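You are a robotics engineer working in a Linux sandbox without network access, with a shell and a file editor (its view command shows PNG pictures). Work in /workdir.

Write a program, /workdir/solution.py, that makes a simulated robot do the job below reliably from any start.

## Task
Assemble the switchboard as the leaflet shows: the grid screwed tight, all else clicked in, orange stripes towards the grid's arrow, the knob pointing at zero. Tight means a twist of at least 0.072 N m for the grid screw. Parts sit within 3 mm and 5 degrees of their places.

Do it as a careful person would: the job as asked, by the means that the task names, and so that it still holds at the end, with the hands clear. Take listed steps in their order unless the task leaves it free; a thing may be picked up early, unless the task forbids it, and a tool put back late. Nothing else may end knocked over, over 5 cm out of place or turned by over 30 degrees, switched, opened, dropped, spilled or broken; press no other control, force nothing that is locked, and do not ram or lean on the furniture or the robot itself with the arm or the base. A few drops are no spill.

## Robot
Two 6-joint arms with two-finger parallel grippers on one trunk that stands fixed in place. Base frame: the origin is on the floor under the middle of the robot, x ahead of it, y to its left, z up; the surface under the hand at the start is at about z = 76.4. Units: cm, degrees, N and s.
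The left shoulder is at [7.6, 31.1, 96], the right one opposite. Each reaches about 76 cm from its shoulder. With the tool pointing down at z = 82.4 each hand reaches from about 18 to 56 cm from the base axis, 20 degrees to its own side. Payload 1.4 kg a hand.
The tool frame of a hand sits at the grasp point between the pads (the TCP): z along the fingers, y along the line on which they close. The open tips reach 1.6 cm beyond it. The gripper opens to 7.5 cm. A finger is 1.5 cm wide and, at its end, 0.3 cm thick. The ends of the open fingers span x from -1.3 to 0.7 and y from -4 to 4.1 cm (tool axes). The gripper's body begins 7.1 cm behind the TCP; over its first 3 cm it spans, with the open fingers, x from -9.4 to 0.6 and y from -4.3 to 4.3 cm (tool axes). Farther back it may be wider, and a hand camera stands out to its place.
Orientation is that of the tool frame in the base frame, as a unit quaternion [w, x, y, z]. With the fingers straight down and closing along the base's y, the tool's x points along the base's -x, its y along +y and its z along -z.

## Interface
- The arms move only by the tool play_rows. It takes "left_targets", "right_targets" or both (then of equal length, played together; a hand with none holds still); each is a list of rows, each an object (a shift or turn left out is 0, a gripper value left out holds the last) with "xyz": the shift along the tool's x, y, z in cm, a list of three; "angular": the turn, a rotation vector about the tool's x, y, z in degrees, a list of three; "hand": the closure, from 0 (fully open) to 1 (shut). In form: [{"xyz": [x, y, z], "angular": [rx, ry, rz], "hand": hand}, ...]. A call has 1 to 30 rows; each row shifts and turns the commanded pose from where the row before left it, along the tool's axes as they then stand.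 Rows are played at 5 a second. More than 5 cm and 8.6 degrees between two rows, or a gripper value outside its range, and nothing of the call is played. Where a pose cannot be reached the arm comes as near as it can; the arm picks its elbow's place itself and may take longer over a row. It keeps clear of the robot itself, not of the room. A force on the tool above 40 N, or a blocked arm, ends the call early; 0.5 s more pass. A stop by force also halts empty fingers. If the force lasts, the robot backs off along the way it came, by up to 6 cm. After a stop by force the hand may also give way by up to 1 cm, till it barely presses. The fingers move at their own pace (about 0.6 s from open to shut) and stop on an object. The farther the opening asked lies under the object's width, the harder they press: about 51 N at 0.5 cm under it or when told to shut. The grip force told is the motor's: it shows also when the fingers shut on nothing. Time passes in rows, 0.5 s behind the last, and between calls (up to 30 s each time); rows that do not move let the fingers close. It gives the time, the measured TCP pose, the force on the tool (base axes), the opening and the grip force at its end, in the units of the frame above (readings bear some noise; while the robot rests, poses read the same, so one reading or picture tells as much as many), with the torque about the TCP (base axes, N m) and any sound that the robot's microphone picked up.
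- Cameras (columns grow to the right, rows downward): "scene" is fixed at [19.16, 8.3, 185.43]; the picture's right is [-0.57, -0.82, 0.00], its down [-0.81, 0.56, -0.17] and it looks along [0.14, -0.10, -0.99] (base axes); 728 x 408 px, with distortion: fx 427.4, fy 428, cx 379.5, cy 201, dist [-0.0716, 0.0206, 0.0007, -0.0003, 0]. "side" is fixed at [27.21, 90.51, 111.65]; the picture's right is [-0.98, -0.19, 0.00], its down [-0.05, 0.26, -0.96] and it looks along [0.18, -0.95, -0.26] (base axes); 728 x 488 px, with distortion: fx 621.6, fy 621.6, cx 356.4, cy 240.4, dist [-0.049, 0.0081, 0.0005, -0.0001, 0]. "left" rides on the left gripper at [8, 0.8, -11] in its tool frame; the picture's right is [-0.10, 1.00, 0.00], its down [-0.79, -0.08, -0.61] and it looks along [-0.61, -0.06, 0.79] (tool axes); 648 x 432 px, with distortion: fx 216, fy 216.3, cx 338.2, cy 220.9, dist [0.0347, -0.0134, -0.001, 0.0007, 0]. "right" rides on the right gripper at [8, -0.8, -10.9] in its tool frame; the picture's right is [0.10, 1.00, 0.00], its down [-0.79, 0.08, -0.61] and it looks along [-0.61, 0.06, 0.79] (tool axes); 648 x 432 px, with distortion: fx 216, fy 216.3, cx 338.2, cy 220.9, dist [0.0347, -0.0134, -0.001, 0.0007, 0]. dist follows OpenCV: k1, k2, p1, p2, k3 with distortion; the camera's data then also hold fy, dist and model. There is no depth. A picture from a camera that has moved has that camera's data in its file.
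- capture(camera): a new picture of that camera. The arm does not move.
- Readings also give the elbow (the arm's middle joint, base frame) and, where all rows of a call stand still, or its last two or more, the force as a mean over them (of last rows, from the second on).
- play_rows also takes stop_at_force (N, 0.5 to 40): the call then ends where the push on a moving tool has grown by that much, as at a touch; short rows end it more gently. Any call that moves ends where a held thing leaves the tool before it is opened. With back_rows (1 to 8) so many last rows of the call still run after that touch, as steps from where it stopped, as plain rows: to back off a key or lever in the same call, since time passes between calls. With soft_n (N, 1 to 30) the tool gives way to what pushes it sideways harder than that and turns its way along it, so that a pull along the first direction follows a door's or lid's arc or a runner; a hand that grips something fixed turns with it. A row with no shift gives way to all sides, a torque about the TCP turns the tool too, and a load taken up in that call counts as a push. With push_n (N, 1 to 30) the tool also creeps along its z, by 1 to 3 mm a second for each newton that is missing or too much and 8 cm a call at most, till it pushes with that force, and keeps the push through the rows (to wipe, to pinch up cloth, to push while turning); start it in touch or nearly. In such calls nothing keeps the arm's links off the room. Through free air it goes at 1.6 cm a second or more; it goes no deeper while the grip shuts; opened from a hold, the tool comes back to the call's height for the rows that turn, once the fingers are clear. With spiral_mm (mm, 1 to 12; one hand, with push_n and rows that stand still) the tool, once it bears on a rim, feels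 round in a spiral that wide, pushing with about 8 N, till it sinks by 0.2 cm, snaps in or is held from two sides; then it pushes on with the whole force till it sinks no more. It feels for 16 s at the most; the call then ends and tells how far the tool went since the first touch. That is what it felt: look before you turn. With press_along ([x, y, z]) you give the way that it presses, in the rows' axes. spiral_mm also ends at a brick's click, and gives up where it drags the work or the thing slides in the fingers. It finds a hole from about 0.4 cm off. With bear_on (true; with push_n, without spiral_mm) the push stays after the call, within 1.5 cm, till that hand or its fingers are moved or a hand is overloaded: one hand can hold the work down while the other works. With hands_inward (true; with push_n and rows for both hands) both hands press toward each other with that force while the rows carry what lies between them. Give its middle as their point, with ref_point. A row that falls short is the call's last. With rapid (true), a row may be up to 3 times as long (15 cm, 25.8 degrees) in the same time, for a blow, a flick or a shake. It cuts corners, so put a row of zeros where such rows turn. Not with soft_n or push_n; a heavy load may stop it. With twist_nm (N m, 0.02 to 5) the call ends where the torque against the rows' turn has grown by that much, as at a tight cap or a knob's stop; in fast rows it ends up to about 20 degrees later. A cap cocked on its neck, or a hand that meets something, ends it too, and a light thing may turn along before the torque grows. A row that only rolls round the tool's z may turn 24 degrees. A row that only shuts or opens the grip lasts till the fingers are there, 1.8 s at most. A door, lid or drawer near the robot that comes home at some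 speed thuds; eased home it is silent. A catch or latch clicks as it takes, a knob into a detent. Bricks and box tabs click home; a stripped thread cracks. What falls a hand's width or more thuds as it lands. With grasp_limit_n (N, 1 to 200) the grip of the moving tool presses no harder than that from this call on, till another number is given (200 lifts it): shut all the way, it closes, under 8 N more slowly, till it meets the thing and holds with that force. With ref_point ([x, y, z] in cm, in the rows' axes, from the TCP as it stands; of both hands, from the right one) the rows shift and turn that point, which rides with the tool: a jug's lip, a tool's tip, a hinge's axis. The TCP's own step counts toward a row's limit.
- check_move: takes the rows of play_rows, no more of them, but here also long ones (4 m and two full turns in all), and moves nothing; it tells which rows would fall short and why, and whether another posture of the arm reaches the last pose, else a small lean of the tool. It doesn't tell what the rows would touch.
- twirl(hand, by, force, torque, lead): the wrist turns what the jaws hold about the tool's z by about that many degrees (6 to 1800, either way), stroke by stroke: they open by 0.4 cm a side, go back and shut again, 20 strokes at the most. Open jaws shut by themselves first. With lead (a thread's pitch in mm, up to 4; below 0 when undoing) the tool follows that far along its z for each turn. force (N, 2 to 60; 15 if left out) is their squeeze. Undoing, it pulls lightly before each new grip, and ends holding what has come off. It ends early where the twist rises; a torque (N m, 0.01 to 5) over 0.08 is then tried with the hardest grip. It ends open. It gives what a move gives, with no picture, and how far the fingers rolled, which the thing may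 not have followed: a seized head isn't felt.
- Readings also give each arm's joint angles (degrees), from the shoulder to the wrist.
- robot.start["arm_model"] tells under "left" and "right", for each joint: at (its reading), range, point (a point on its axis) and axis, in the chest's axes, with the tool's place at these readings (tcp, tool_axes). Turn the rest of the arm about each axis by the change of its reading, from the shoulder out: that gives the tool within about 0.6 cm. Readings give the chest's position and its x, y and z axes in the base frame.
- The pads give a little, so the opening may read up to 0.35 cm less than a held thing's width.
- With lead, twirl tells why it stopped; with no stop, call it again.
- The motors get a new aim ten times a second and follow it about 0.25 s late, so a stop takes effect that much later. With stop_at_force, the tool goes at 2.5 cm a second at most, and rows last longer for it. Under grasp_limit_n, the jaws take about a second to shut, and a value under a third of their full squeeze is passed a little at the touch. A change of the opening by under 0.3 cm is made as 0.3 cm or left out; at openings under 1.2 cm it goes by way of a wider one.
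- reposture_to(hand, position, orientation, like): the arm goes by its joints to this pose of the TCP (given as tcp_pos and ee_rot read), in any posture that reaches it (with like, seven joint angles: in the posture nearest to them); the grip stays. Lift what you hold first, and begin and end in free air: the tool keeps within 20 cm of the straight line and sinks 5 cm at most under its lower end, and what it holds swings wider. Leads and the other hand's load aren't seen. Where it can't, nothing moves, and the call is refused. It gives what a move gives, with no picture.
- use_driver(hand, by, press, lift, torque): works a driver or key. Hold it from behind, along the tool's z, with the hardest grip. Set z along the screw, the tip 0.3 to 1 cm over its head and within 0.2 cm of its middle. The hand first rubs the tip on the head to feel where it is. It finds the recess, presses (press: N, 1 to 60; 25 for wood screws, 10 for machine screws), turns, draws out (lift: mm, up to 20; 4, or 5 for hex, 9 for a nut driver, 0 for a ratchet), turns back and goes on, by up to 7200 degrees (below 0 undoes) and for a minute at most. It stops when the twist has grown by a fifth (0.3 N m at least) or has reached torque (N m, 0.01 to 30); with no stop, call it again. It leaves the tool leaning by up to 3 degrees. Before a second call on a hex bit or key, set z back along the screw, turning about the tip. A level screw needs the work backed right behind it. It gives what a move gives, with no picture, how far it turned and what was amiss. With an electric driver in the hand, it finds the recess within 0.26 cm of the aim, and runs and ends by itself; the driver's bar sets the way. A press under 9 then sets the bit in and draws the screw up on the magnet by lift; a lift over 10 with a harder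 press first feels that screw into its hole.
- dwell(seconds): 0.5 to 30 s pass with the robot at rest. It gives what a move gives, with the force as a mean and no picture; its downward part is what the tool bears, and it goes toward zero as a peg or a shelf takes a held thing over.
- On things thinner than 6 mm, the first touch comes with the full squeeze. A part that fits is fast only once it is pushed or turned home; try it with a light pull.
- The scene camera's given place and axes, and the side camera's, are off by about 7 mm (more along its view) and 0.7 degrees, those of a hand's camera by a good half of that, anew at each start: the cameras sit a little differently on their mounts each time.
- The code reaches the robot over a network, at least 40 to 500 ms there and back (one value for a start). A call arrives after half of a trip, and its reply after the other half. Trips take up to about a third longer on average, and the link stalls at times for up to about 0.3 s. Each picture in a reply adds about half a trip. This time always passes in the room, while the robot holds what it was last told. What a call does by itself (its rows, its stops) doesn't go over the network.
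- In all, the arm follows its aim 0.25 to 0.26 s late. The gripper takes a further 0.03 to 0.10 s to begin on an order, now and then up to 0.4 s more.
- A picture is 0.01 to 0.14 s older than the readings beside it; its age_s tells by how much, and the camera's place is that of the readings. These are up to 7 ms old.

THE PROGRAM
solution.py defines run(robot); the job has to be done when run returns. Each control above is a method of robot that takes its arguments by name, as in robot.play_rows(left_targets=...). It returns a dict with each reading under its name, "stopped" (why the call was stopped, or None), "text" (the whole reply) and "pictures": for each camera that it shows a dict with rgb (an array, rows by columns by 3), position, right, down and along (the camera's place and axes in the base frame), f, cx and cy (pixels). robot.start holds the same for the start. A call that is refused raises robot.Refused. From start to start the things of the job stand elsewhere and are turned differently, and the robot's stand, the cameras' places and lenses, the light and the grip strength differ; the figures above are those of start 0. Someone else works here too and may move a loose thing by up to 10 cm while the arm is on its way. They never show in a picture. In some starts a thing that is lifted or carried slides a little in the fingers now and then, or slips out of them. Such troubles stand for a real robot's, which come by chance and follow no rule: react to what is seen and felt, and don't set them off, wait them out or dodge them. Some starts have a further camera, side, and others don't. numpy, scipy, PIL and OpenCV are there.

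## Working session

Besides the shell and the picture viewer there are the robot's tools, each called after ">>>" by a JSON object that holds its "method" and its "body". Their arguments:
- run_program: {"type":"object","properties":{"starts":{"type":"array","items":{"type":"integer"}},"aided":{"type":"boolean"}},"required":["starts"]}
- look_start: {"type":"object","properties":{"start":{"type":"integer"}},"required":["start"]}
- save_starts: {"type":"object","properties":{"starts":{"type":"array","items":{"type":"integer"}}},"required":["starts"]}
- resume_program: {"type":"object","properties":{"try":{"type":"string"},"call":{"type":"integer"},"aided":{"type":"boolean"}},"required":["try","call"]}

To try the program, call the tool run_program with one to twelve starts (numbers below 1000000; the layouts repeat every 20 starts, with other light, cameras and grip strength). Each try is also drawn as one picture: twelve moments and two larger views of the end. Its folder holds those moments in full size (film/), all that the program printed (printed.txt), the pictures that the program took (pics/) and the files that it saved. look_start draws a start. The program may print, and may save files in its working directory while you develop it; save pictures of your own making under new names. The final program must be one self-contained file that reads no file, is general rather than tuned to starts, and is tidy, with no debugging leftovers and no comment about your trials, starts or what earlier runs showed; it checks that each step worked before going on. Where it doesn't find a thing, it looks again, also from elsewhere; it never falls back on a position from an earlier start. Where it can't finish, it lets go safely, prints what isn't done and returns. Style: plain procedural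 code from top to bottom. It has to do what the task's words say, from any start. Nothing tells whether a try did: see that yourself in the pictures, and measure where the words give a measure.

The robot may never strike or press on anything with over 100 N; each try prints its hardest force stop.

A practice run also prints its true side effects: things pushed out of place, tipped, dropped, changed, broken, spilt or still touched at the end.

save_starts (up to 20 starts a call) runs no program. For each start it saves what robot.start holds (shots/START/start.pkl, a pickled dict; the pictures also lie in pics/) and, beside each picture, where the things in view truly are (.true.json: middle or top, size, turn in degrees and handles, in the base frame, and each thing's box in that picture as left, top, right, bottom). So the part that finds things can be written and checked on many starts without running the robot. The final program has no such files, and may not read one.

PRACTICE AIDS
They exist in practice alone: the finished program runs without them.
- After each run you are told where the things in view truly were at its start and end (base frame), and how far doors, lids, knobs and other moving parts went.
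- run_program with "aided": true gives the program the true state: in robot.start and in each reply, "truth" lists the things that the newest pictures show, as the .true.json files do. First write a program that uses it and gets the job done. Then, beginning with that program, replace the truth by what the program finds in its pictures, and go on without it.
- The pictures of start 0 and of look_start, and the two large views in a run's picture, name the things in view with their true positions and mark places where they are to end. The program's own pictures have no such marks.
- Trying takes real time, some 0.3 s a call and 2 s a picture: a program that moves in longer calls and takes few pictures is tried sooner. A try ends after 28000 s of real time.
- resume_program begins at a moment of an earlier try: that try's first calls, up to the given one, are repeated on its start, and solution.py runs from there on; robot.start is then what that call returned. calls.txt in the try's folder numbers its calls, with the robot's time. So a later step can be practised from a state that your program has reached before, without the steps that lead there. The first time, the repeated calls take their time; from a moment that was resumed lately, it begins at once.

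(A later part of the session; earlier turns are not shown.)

```bash
cd /workdir; ls; ls runs | tail -30; wc -l src/*.py
```

```text
dev
fn
lg
odd
pics
runs
scr
sec
shots
solution.py
src
start0
tab.py
tab2.py
v
044_start30
044_start31
044_start32
044_start35
044_start36
044_start39
045_start101
045_start103
045_start105
045_start106
045_start108
045_start109
045_start110
045_start111
045_start112
045_start115
045_start116
045_start119
046_start121
046_start123
046_start125
046_start126
046_start128
046_start129
046_start130
046_start131
046_start132
046_start135
046_start136
046_start139
   181 src/a_base.py
   109 src/b_models.py
   128 src/c_edges.py
   117 src/d_arms.py
   280 src/e_track.py
   138 src/f_moves.py
   160 src/g_ways.py
   464 src/h_find.py
   289 src/i_look.py
   229 src/j_plan.py
   421 src/k_work.py
    47 src/l_run.py
  2563 total
```

```bash
cd /workdir; cat src/k_work.py
```

```text
# ---------------------------------------------------------------- taking parts and putting them home

# How high over its seat a part is when it begins to enter, and how high when it is in but not yet pressed home.
ENTRIES = dict(grid=(0.5, 0.2), screw=(0.72, 0.5), knob=(0.8, 0.45), plate=(1.9, 0.5),
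               **{kind: (1.4, 1.08) for kind in sum(LOOKALIKES, ())})

# How high over its underside a part is where it is pressed to click it in.
TOPS = dict(rocker=3.0, indicator=3.1, fuse=3.13, socket=2.7, regulator=2.7, knob=1.57, plate=2.8)

# Where a part is tried, one after the other, along the hand's x and y from its seat.
TAPS = 0.13 * np.array([(0, 0, 0), (1, 0, 0), (-1, 0, 0), (0, 1, 0), (0, -1, 0), (0, 0, 0)])

# The degrees by which a joint of the wrist gives way to 1 N on a lever of 1 cm.
WRIST_GIVE = 0.047

MOST_FAILURES = 6


def seat_of(part):
    return part.base.pose @ part.seat


def locate(part):
    """Make sure where a loose part is and how it lies, searching for it if need be. A find that does not bear a
    closer look is a dud, and the search goes on elsewhere."""
    near, part.duds = middle_of(part), []
    found = not part.lost and inspect(part)
    while not found and len(part.duds) < 4 and seek([part], near):
        found = inspect(part)
        part.duds.append(middle_of(part))
    part.lost, part.duds = not found, []
    if not found:
        part.pose = shifted(part.pose, near - middle_of(part))
    return found


def box_share(view):
    """How many edge points of the box and its contents the picture should show, and the share of them that it does."""
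    return overall(view.shares[part] for part in family(things_of("box")[0]) if part in view.shares)


def box_shows(view):
    count, share = box_share(view)
    return count >= 30 and share > 0.42


def find_box():
    box = things_of("box")[0]
    for _ in range(2):
        if seek([box], middle_of(box)) and box_shows(look_at(middle_of(box), 24)):
            return True
    lose(box)
    return False


def take(part, plan):
    """Come to the part with an eye on it, grip it and lift it. Tells whether it is held as planned."""
    hand, planned = plan.hand, part.pose

    def aim(share):
        tools = [part.pose @ plan.grip, shifted(planned @ plan.grip, twist_between(planned, part.pose, plan.centre)[:3])]
        return shifted(tools[int(joint_room(joints_for(hand, tools[0])) < 0.5)], share * plan.away)

    def come(share):
        if not settle(hand, aim(share), 0.2, 2) or not sight(hand, part):
            return False
        moved = twist_between(planned, part.pose, plan.centre)
        return norm(moved[:3]) < 0.9 and norm(moved[3:]) < 14 and (share < 1 or not plan.home or faces_right(part, world.view))

    if not travel(hand, aim(1), plan.opening):
        return False
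    if not (come(1) and come(0.35) and slide(hand, aim(0), step=0.5) and settle(hand, aim(0), 0.06, 2)):
        slide(hand, shifted(planned @ plan.grip, plan.away))
        return False
    set_opening(hand, 0, grasp_limit_n=200)
    tool = tool_of(hand)
    if not (0.15 < hand.width < 1.8 if part.kind == "screw" and not plan.home else abs(hand.width - plan.width + 0.07) < 0.35):
        set_opening(hand, plan.opening)
        slide(hand, shifted(tool, plan.away), step=1.5)
        return False
    slip = twist_between(inv(plan.grip), inv(tool) @ part.pose, plan.centre) * (1, 0, 1, 0, 1, 0)
    set_holder(part, hand)
    part.grip, hand.held_width = nudged(plan.hold, slip, carry(plan.hold, plan.centre)), hand.width
    put(part, tool @ part.grip, (0.07, 0.03, 0.07, 0.8, 1.5, 1.0))
    slide(hand, shifted(tool, plan.away), step=0.8)
    return not let_fall(hand) and (part.kind == "screw" or sight(hand, part))


def let_go(hand, opening):
    """Open the fingers and rise; the part stays where it is."""
    if hand.held is not None:
        set_holder(hand.held, None)
    set_opening(hand, opening)
    slide(hand, shifted(tool_of(hand), 1.2 * UP), shifted(tool_of(hand), 3.5 * UP), step=1.2)


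def set_down(part, plan, origin):
    """Put a held part where the plan says, or else back where it came from, and let it come to rest."""
    hand = plan.hand
    tool, rest = (origin @ plan.grip, origin) if plan.release is None else (plan.release, plan.rest)
    floor = carry(rest, part.shape.corners)[:, 2].min()
    if travel(hand, shifted(tool, 3.5 * UP)):
        look(hand)
        lowest = carry(tool @ part.grip, part.shape.corners)[:, 2].min()
        tool = shifted(tool, max(floor - lowest + 0.04, -0.3 * (part.kind != "screw")) * UP)
        slide(hand, shifted(tool, 0.8 * UP), step=1.0)
        settle(hand, shifted(tool, 0.8 * UP), 0.15, 1)
        slide(hand, tool, step=0.4)
    elif hand.held is not None:
        press(hand, 3, 6)
    if hand.held is not None:
        let_go(hand, min(hand.held_width + 1.2, FULL_OPENING))
        put(part, rest, np.array([0.4, 0.4, 0.05, 1, 1, 5]))


def disturb(amount=0.2):
    """The work is touched and may shift."""
    box, grid = things_of("box", "grid")
    loosen(box, amount * LEVEL)
    loosen(grid, 0.05 * LEVEL * (grid.host is not None))


def press(hand, force, seconds=1.2):
    """Push lightly straight down."""
    disturb()
    play(hand, [{}] * round(5 * seconds), push_n=force, press_along=(-tool_of(hand)[2, :3]).tolist())


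def bear_down(hand, clicks):
    """Push ever harder on what the hand touches till it clicks, then ease off. The soft wrist is braced against
    each push, or it would give way and shove the box aside."""
    joints, start, braced = hand.joints, tool_of(hand), 0
    for force in (10, 19, 30, 3):
        if force > 3 and world.clicks > clicks:
            continue
        frames = arm_pose(joints - np.outer(np.linspace(braced, max(force - 4, 0), 4), WRIST_GIVE * wrist_levers(joints)))
        braced = max(force - 4, 0)
        going = play(hand, rows_along(frames) + [{}] * 3, push_n=force, press_along=(-frames[1, 2, :3]).tolist())
        for _ in range(8):
            if going and force == 30 and world.clicks == clicks and hand.force[2] < 35:
                going = play(hand, [dict(xyz=(-0.1 * frames[-1, 2, :3]).tolist())] + [{}] * 2)
        if not going:
            break
    disturb(0.25 + norm((tool_of(hand) - start)[:2, 3]))


def over_seat(part, plan, height):
    """The tool pose that holds a part so high over its seat."""
    return shifted(seat_of(part) @ plan.spin, height * UP) @ inv(part.grip)


def height_over_seat(part, plan):
    """How high a held part still is; the arm bends a little under a push, which its readings do not show."""
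    return (middle_of(part) - carry(seat_of(part), part.shape.middle))[2] + 0.03 * max(plan.hand.force[2], 0)


def feel_tip(screw, plan):
    """Touch the grid beside the hole with a screw's tip, which tells how far it stands out of the fingers."""
    hand = plan.hand
    slide(hand, shifted(tool_of(hand), screw.base.pose[:3, 0]))
    press(hand, 4)
    screw.pose = shifted(screw.pose, np.clip(ENTRIES["screw"][0] - height_over_seat(screw, plan), -0.6, 0.6) * UP)
    screw.grip = inv(tool_of(hand)) @ screw.pose
    slide(hand, shifted(tool_of(hand), 0.8 * UP))


def line_up(part, plan):
    """Bring a held part right over its seat. Tells whether both showed and the grip still allows it to go in."""
    hand, entry, box = plan.hand, ENTRIES[part.kind][0], root_host(part.base)
    aim = functools.partial(over_seat, part, plan)

    def in_sight(least=30):
        shown = not let_fall(hand) and sight(hand, part)
        if box_share(world.view)[0] >= least and not box_shows(world.view):
            lose(box)
        return shown and not box.lost

    # A large part hides its seat, so it first stands a little aside.
    aside = unit(aim(0)[:3, 0] * (1, 1, 0)) * (part.shape.radius > 6)
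    outlooks = poses(aim(entry + 3)[:3, 3] - np.outer((5, 2.5, 0), aside), aim(0)[:3, :3])
    handy = (joint_room(joints_for(hand, outlooks)) > 2) & (clearance(hand, outlooks, hand.width, obstacles(), part, 3) > 0.8)
    if not travel(hand, outlooks[np.argmax(handy | [0, 0, 1])]) or not in_sight():
        return False
    if not slide(hand, aim(entry + 2.2), aim(entry + 0.7)):
        return False
    if part.kind == "screw":
        feel_tip(part, plan)
    for index in range(4):
        if not settle(hand, aim(entry + 0.4), 0.08, 2) or not in_sight(200 if aside.any() else 30):
            return False
        miss = twist_between(part.pose, shifted(seat_of(part) @ plan.spin, (entry + 0.4) * UP))
        if norm(miss[:2]) < (0.06, 0.13, 0.15, 0)[index] and norm(miss[3:]) < (5 if part.kind == "screw" else 0.8):
            break
    lowest = aim(0.1)
    return (joint_room(joints_for(hand, lowest)) > 0 and norm(miss[:2]) < 0.25
            and clearance(hand, lowest[None], hand.width, obstacles(part))[0] > -0.15)


def lower_in(part, plan):
    """Lower a part lightly into its seat. Where it stands on the rim, lift it and try a little to each side,
    since sliding it would drag the box along. Tells whether it has entered."""
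    hand, (entry, inside) = plan.hand, ENTRIES[part.kind]
    for tap in TAPS * (1.5 if part.kind == "screw" else 1) - (0.06 * (part.kind in LOOKALIKES[0] + ("screw",)), 0, 0):
        above = over_seat(part, plan, entry + 0.3 if part.kind != "plate" else 1.1)
        above = shifted(above, turn((0, 0, yaw_of(above))) @ tap + part.base.pose[:3, :3] @ part.favour)
        if not settle(hand, above, 0.07, 3) or let_fall(hand):
            return False
        slide(hand, shifted(above, -0.45 * UP), step=0.25)
        press(hand, 4, 1.6)
        if height_over_seat(part, plan) < inside:
            return True
        inside = max(inside, min(height_over_seat(part, plan), entry + 0.3) - 0.3)
        slide(hand, shifted(tool_of(hand), 0.6 * UP))
    return False


def pressing_pose(hand, axes, place):
    """A tool pose that has the fingertips on the place, turned from these axes till the wrist is over it if it can be."""
    for share in (1, 0.75, 0.5, 0.25, 0):
        upright = turn(share * turn_vector(turn_onto(-axes @ (4.4, 0, 21), UP))) @ axes
        tool = pose(place - upright @ (0.08 + np.clip(-8 * upright[2, 0], -0.52, 0.52), 0, 1.62), upright)
        tools = np.array([shifted(tool, 0.5 * UP), shifted(tool, 3.5 * UP)])
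        if (joint_room(joints_for(hand, tools)) > 5).all() and (clearance(hand, tools, 1.4, obstacles()) > 0.1).all():
            break
    return tool


def click_in(part, hand):
    """Press with the fingertips on a part that stands in its seat, in its middle and then to either side;
    tells whether it has clicked."""
    clicks, axes, opening = world.clicks, tool_of(hand)[:3, :3], 1.4 * (part.kind == "regulator")
    along = np.array({"knob": (0.4, 0, 0), "plate": (0, 3.5, 0), "regulator": (0.8, 0, 0)}.get(part.kind, (1.1, 0, 0)))
    for side in (0, 1, -1):
        if not (box_shows(look(hand)) or find_box()):
            return False
        above = shifted(pressing_pose(hand, axes, carry(seat_of(part), side * along + TOPS[part.kind] * UP)),
                        (max(ENTRIES[part.kind][1], 0.8) + 0.2) * UP)
        if norm(tool_of(hand)[:3, 3] - above[:3, 3]) > 7 and not travel(hand, shifted(above, 2 * UP)):
            return False
        set_opening(hand, opening, grasp_limit_n=200)
        slide(hand, shifted(above, UP), above, step=1.5)
        settle(hand, above, 0.1, 2)
        press(hand, 4, 1.6)
        bear_down(hand, clicks)
        slide(hand, shifted(tool_of(hand), 1.2 * UP), shifted(tool_of(hand), 3 * UP), step=1.2)
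        if world.clicks > clicks:
            return True
    return False


def off_seat(part):
    """Look from two sides how a part lies that was let go in its seat: its distance from there, and its turn."""
    put(part, seat_of(part), (0.3, 0.3, 0.3, 3, 3, 1.5))
    views = []
    for _ in range(2):
        views.append(look_at(middle_of(part), 15 + part.shape.radius, views))
    miss = twist_between(seat_of(part), part.pose, part.shape.middle)
    return (norm(miss[:3]), norm(miss[3:])) if all(part not in view.missed for view in views) else (np.inf, np.inf)


def make_fast(part, plan, clicks):
    """Let go of a part that has entered its seat, and press it home if it is of a kind that clicks. A narrow module
    tips easily and the knob turns, so these are first pressed while the fingers keep them straight. A part that has
    wedged is squeezed straight and pressed again; pulling it out would lift the box. Tells whether it is home."""
    hand, grip, opening = plan.hand, inv(part.grip), loose_opening(plan.width)
    if part.kind in LOOKALIKES[0] + ("knob",):
        bear_down(hand, clicks)
    height = np.clip(height_over_seat(part, plan), 0, 1)
    let_go(hand, opening)
    part.host, part.seat = part.base, part.seat @ flat(0, 0, 0, yaw_of(plan.spin))
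    put(part, shifted(seat_of(part), height * UP), UNSEATED)
    for _ in range(3):
        if part.kind == "screw" or part.kind in TOPS and (world.clicks > clicks or click_in(part, hand)):
            break
        distance, angle = off_seat(part)
        if part.kind == "grid" and distance < 0.25 and angle < 1.6:
            break
        if part.kind == "grid" or distance > 1.2 or angle > 15 or not box_shows(look(hand)):
            return False
        tool = shifted(seat_of(part), max(middle_of(part)[2] - carry(seat_of(part), part.shape.middle)[2], 0) * UP) @ grip
        if not (travel(hand, shifted(tool, 3 * UP), opening + 0.5) and slide(hand, tool, step=0.7) and settle(hand, tool)):
            return False
        set_opening(hand, 0, grasp_limit_n=200)
        press(hand, 4)
        bear_down(hand, clicks)
        let_go(hand, opening)
    else:
        world.undone.append("the %s stands in its seat but was not heard to click" % part.kind)
    put(part, seat_of(part), SEATED)
    return True


def put_home(part, plan):
    """Seat a held part and let go of it; tells whether it sits there."""
    hand, box, clicks = plan.hand, root_host(part.base), world.clicks
    for _ in range(3):
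        if box.lost and not find_box():
            return False
        if line_up(part, plan):
            if lower_in(part, plan):
                return make_fast(part, plan, clicks)
            slide(hand, shifted(tool_of(hand), 2 * UP), step=0.8)
        elif not box.lost:
            return False
        if let_fall(hand) or hand.held is None:
            return False
        loosen(part, (0.1, 0.02, 0.1, 1, 4, 1))
    return False


def fit_part(part):
    """Get a part into its seat, by way of other places where it lies awkwardly or is out of reach."""
    failures = 0
    for _ in range(10):
        if part.base.lost and not find_box() or not locate(part):
            failures += 3
        else:
            plan, origin = plan_move(part, seat_of(part), 0.5 * failures), part.pose
            taken = plan is not None and take(part, plan)
            if taken and plan.home and put_home(part, plan):
                return True
            part.host = None
            failures += not taken or plan.home
            if part.holder is not None:
                set_down(part, plan, origin)
        if failures > MOST_FAILURES:
            break
    return False


# ---------------------------------------------------------------- turning the screws

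# Kinds of stroke: degrees a row, degrees in all, newtons of bearing down, and the twist (N m) that ends it.
RUNNING, FIRM, PROOF = (8, 360, 5, 0.12), (2.5, 45, 9, 0.17), (2.5, 25, 9, 0.12)


def screw_grip(place, yaw, pitch):
    """The tool pose that has the fingertips round a screw's head, just over the grid."""
    return pointing(place + 0.05 * UP, yaw, pitch) @ flat(-0.1 - pitch / 45, 0, -1.62) @ flat(0, 0, -pitch / 130)


def best_stroke(place):
    """The hand, its pitch and the yaws from and to which it can turn the screw farthest in one go."""
    yaws, offers = np.arange(200.0, -200, -5), []
    for hand, pitch in itertools.product(world.hands, (0, 7, 14, 21)):
        tools = screw_grip(place, yaws + yaw_towards(hand, place), pitch)
        joints = joints_for(hand, tools)
        free = (joint_room(joints) > 3) & (np.abs(joints[:, 5]) < 108) & (np.abs(yaws) < 150)
        free &= clearance(hand, tools, 2.2, obstacles(*things_of("screw"))) > -0.05
        first, last = np.flatnonzero(np.diff(free)).reshape(-1, 2).T
        offers += [(5 * (b - a) - 1.5 * abs(pitch - 7) - 10 * hand.parked - norm(place - hand.shoulder[:3, 3]), hand, pitch,
                    *(yaws[[a + 1, b]] + yaw_towards(hand, place))) for a, b in zip(first, last) if b - a > 8]
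    return max(offers, key=lambda offer: offer[0], default=None)


def yaw_towards(hand, place):
    return np.degrees(np.arctan2(*(place - hand.shoulder[:3, 3])[1::-1]))


def turn_stroke(screw, hand, pitch, first, last, stroke, home):
    """Grip the head, bear down on it so that the box stays put, and turn it; then let go and turn back.
    Tells whether the twist rose as far as the stroke asks, or None if the head was not there."""
    step, reach, force, twist = stroke
    yaws = np.arange(first, max(last, first - reach) - 0.01, -step)
    for depth in (0, 0.15):
        settle(hand, screw_grip(mouth_of(screw) - depth * UP, first, pitch), 0.07, 3)
        set_opening(hand, 0, grasp_limit_n=200)
        if 0.5 < hand.width < 1.1:
            break
        set_opening(hand, 2.2)
    stiff, turned = None, 0
    if hand.width < 1.1:
        press(hand, force, 0.6)
        start, mouth = tool_of(hand), mouth_of(screw)
        tools = screw_grip(np.linspace(mouth, home if stroke is RUNNING else mouth, len(yaws)), yaws, pitch)
        tools[:, 2, 3] = start[2, 3]
        slide(hand, *tools[1:], swing=8.4, push_n=force, press_along=(-start[2, :3]).tolist(), twist_nm=twist)
        stiff, turned = "torque grew" in world.stop, (yaw_of(start) - yaw_of(tool_of(hand)) + 20) % 360 - 20
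        screw.turned += turned
        set_opening(hand, 2.2)
    yaws = np.linspace(first - turned, first, 2 + int(abs(turned) / 8))
    slide(hand, shifted(tool_of(hand), UP), *screw_grip(mouth_of(screw) + UP, yaws, pitch)[1:], swing=8.4)
    return stiff


def mouth_of(screw):
    return carry(seat_of(screw), (0, 0, ENTRIES["screw"][0]))


def run_in(screw):
    """Turn the screw with the fingertips till it seats, pull it up firmly, and prove that it then resists.
    Tells whether it does, or None if it was not to be found."""
    home, offer, stroke = mouth_of(screw), best_stroke(mouth_of(screw)), RUNNING
    if offer is None:
        return False
    _, hand, pitch, first, last = offer
    if not travel(hand, screw_grip(home + 3 * UP, first, pitch), 2.2):
        return False
    for _ in range(9 + int(7 * 360 / (first - last))):
        loosen(root_host(screw), 0.2 * LEVEL)
        stiff = turn_stroke(screw, hand, pitch, first, last, stroke, home) if box_shows(look(hand)) else None
        if stiff is None or stiff and stroke is PROOF:
            return stiff
        stroke = PROOF if stroke is FIRM else FIRM if stiff and screw.turned > 4.5 * 360 else RUNNING
    return False


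def tighten(screw):
    """Tells whether the screw has been pulled tight. One that is not in its hole is fetched again."""
    screw.turned = 0
    for attempt in range(5):
        tight = (attempt == 0 or find_box()) and run_in(screw)
        if tight:
            return True
        if tight is None and attempt % 2:
            screw.host, screw.lost, screw.turned = None, True, 0
            if not fit_part(screw):
                break
    return False
```

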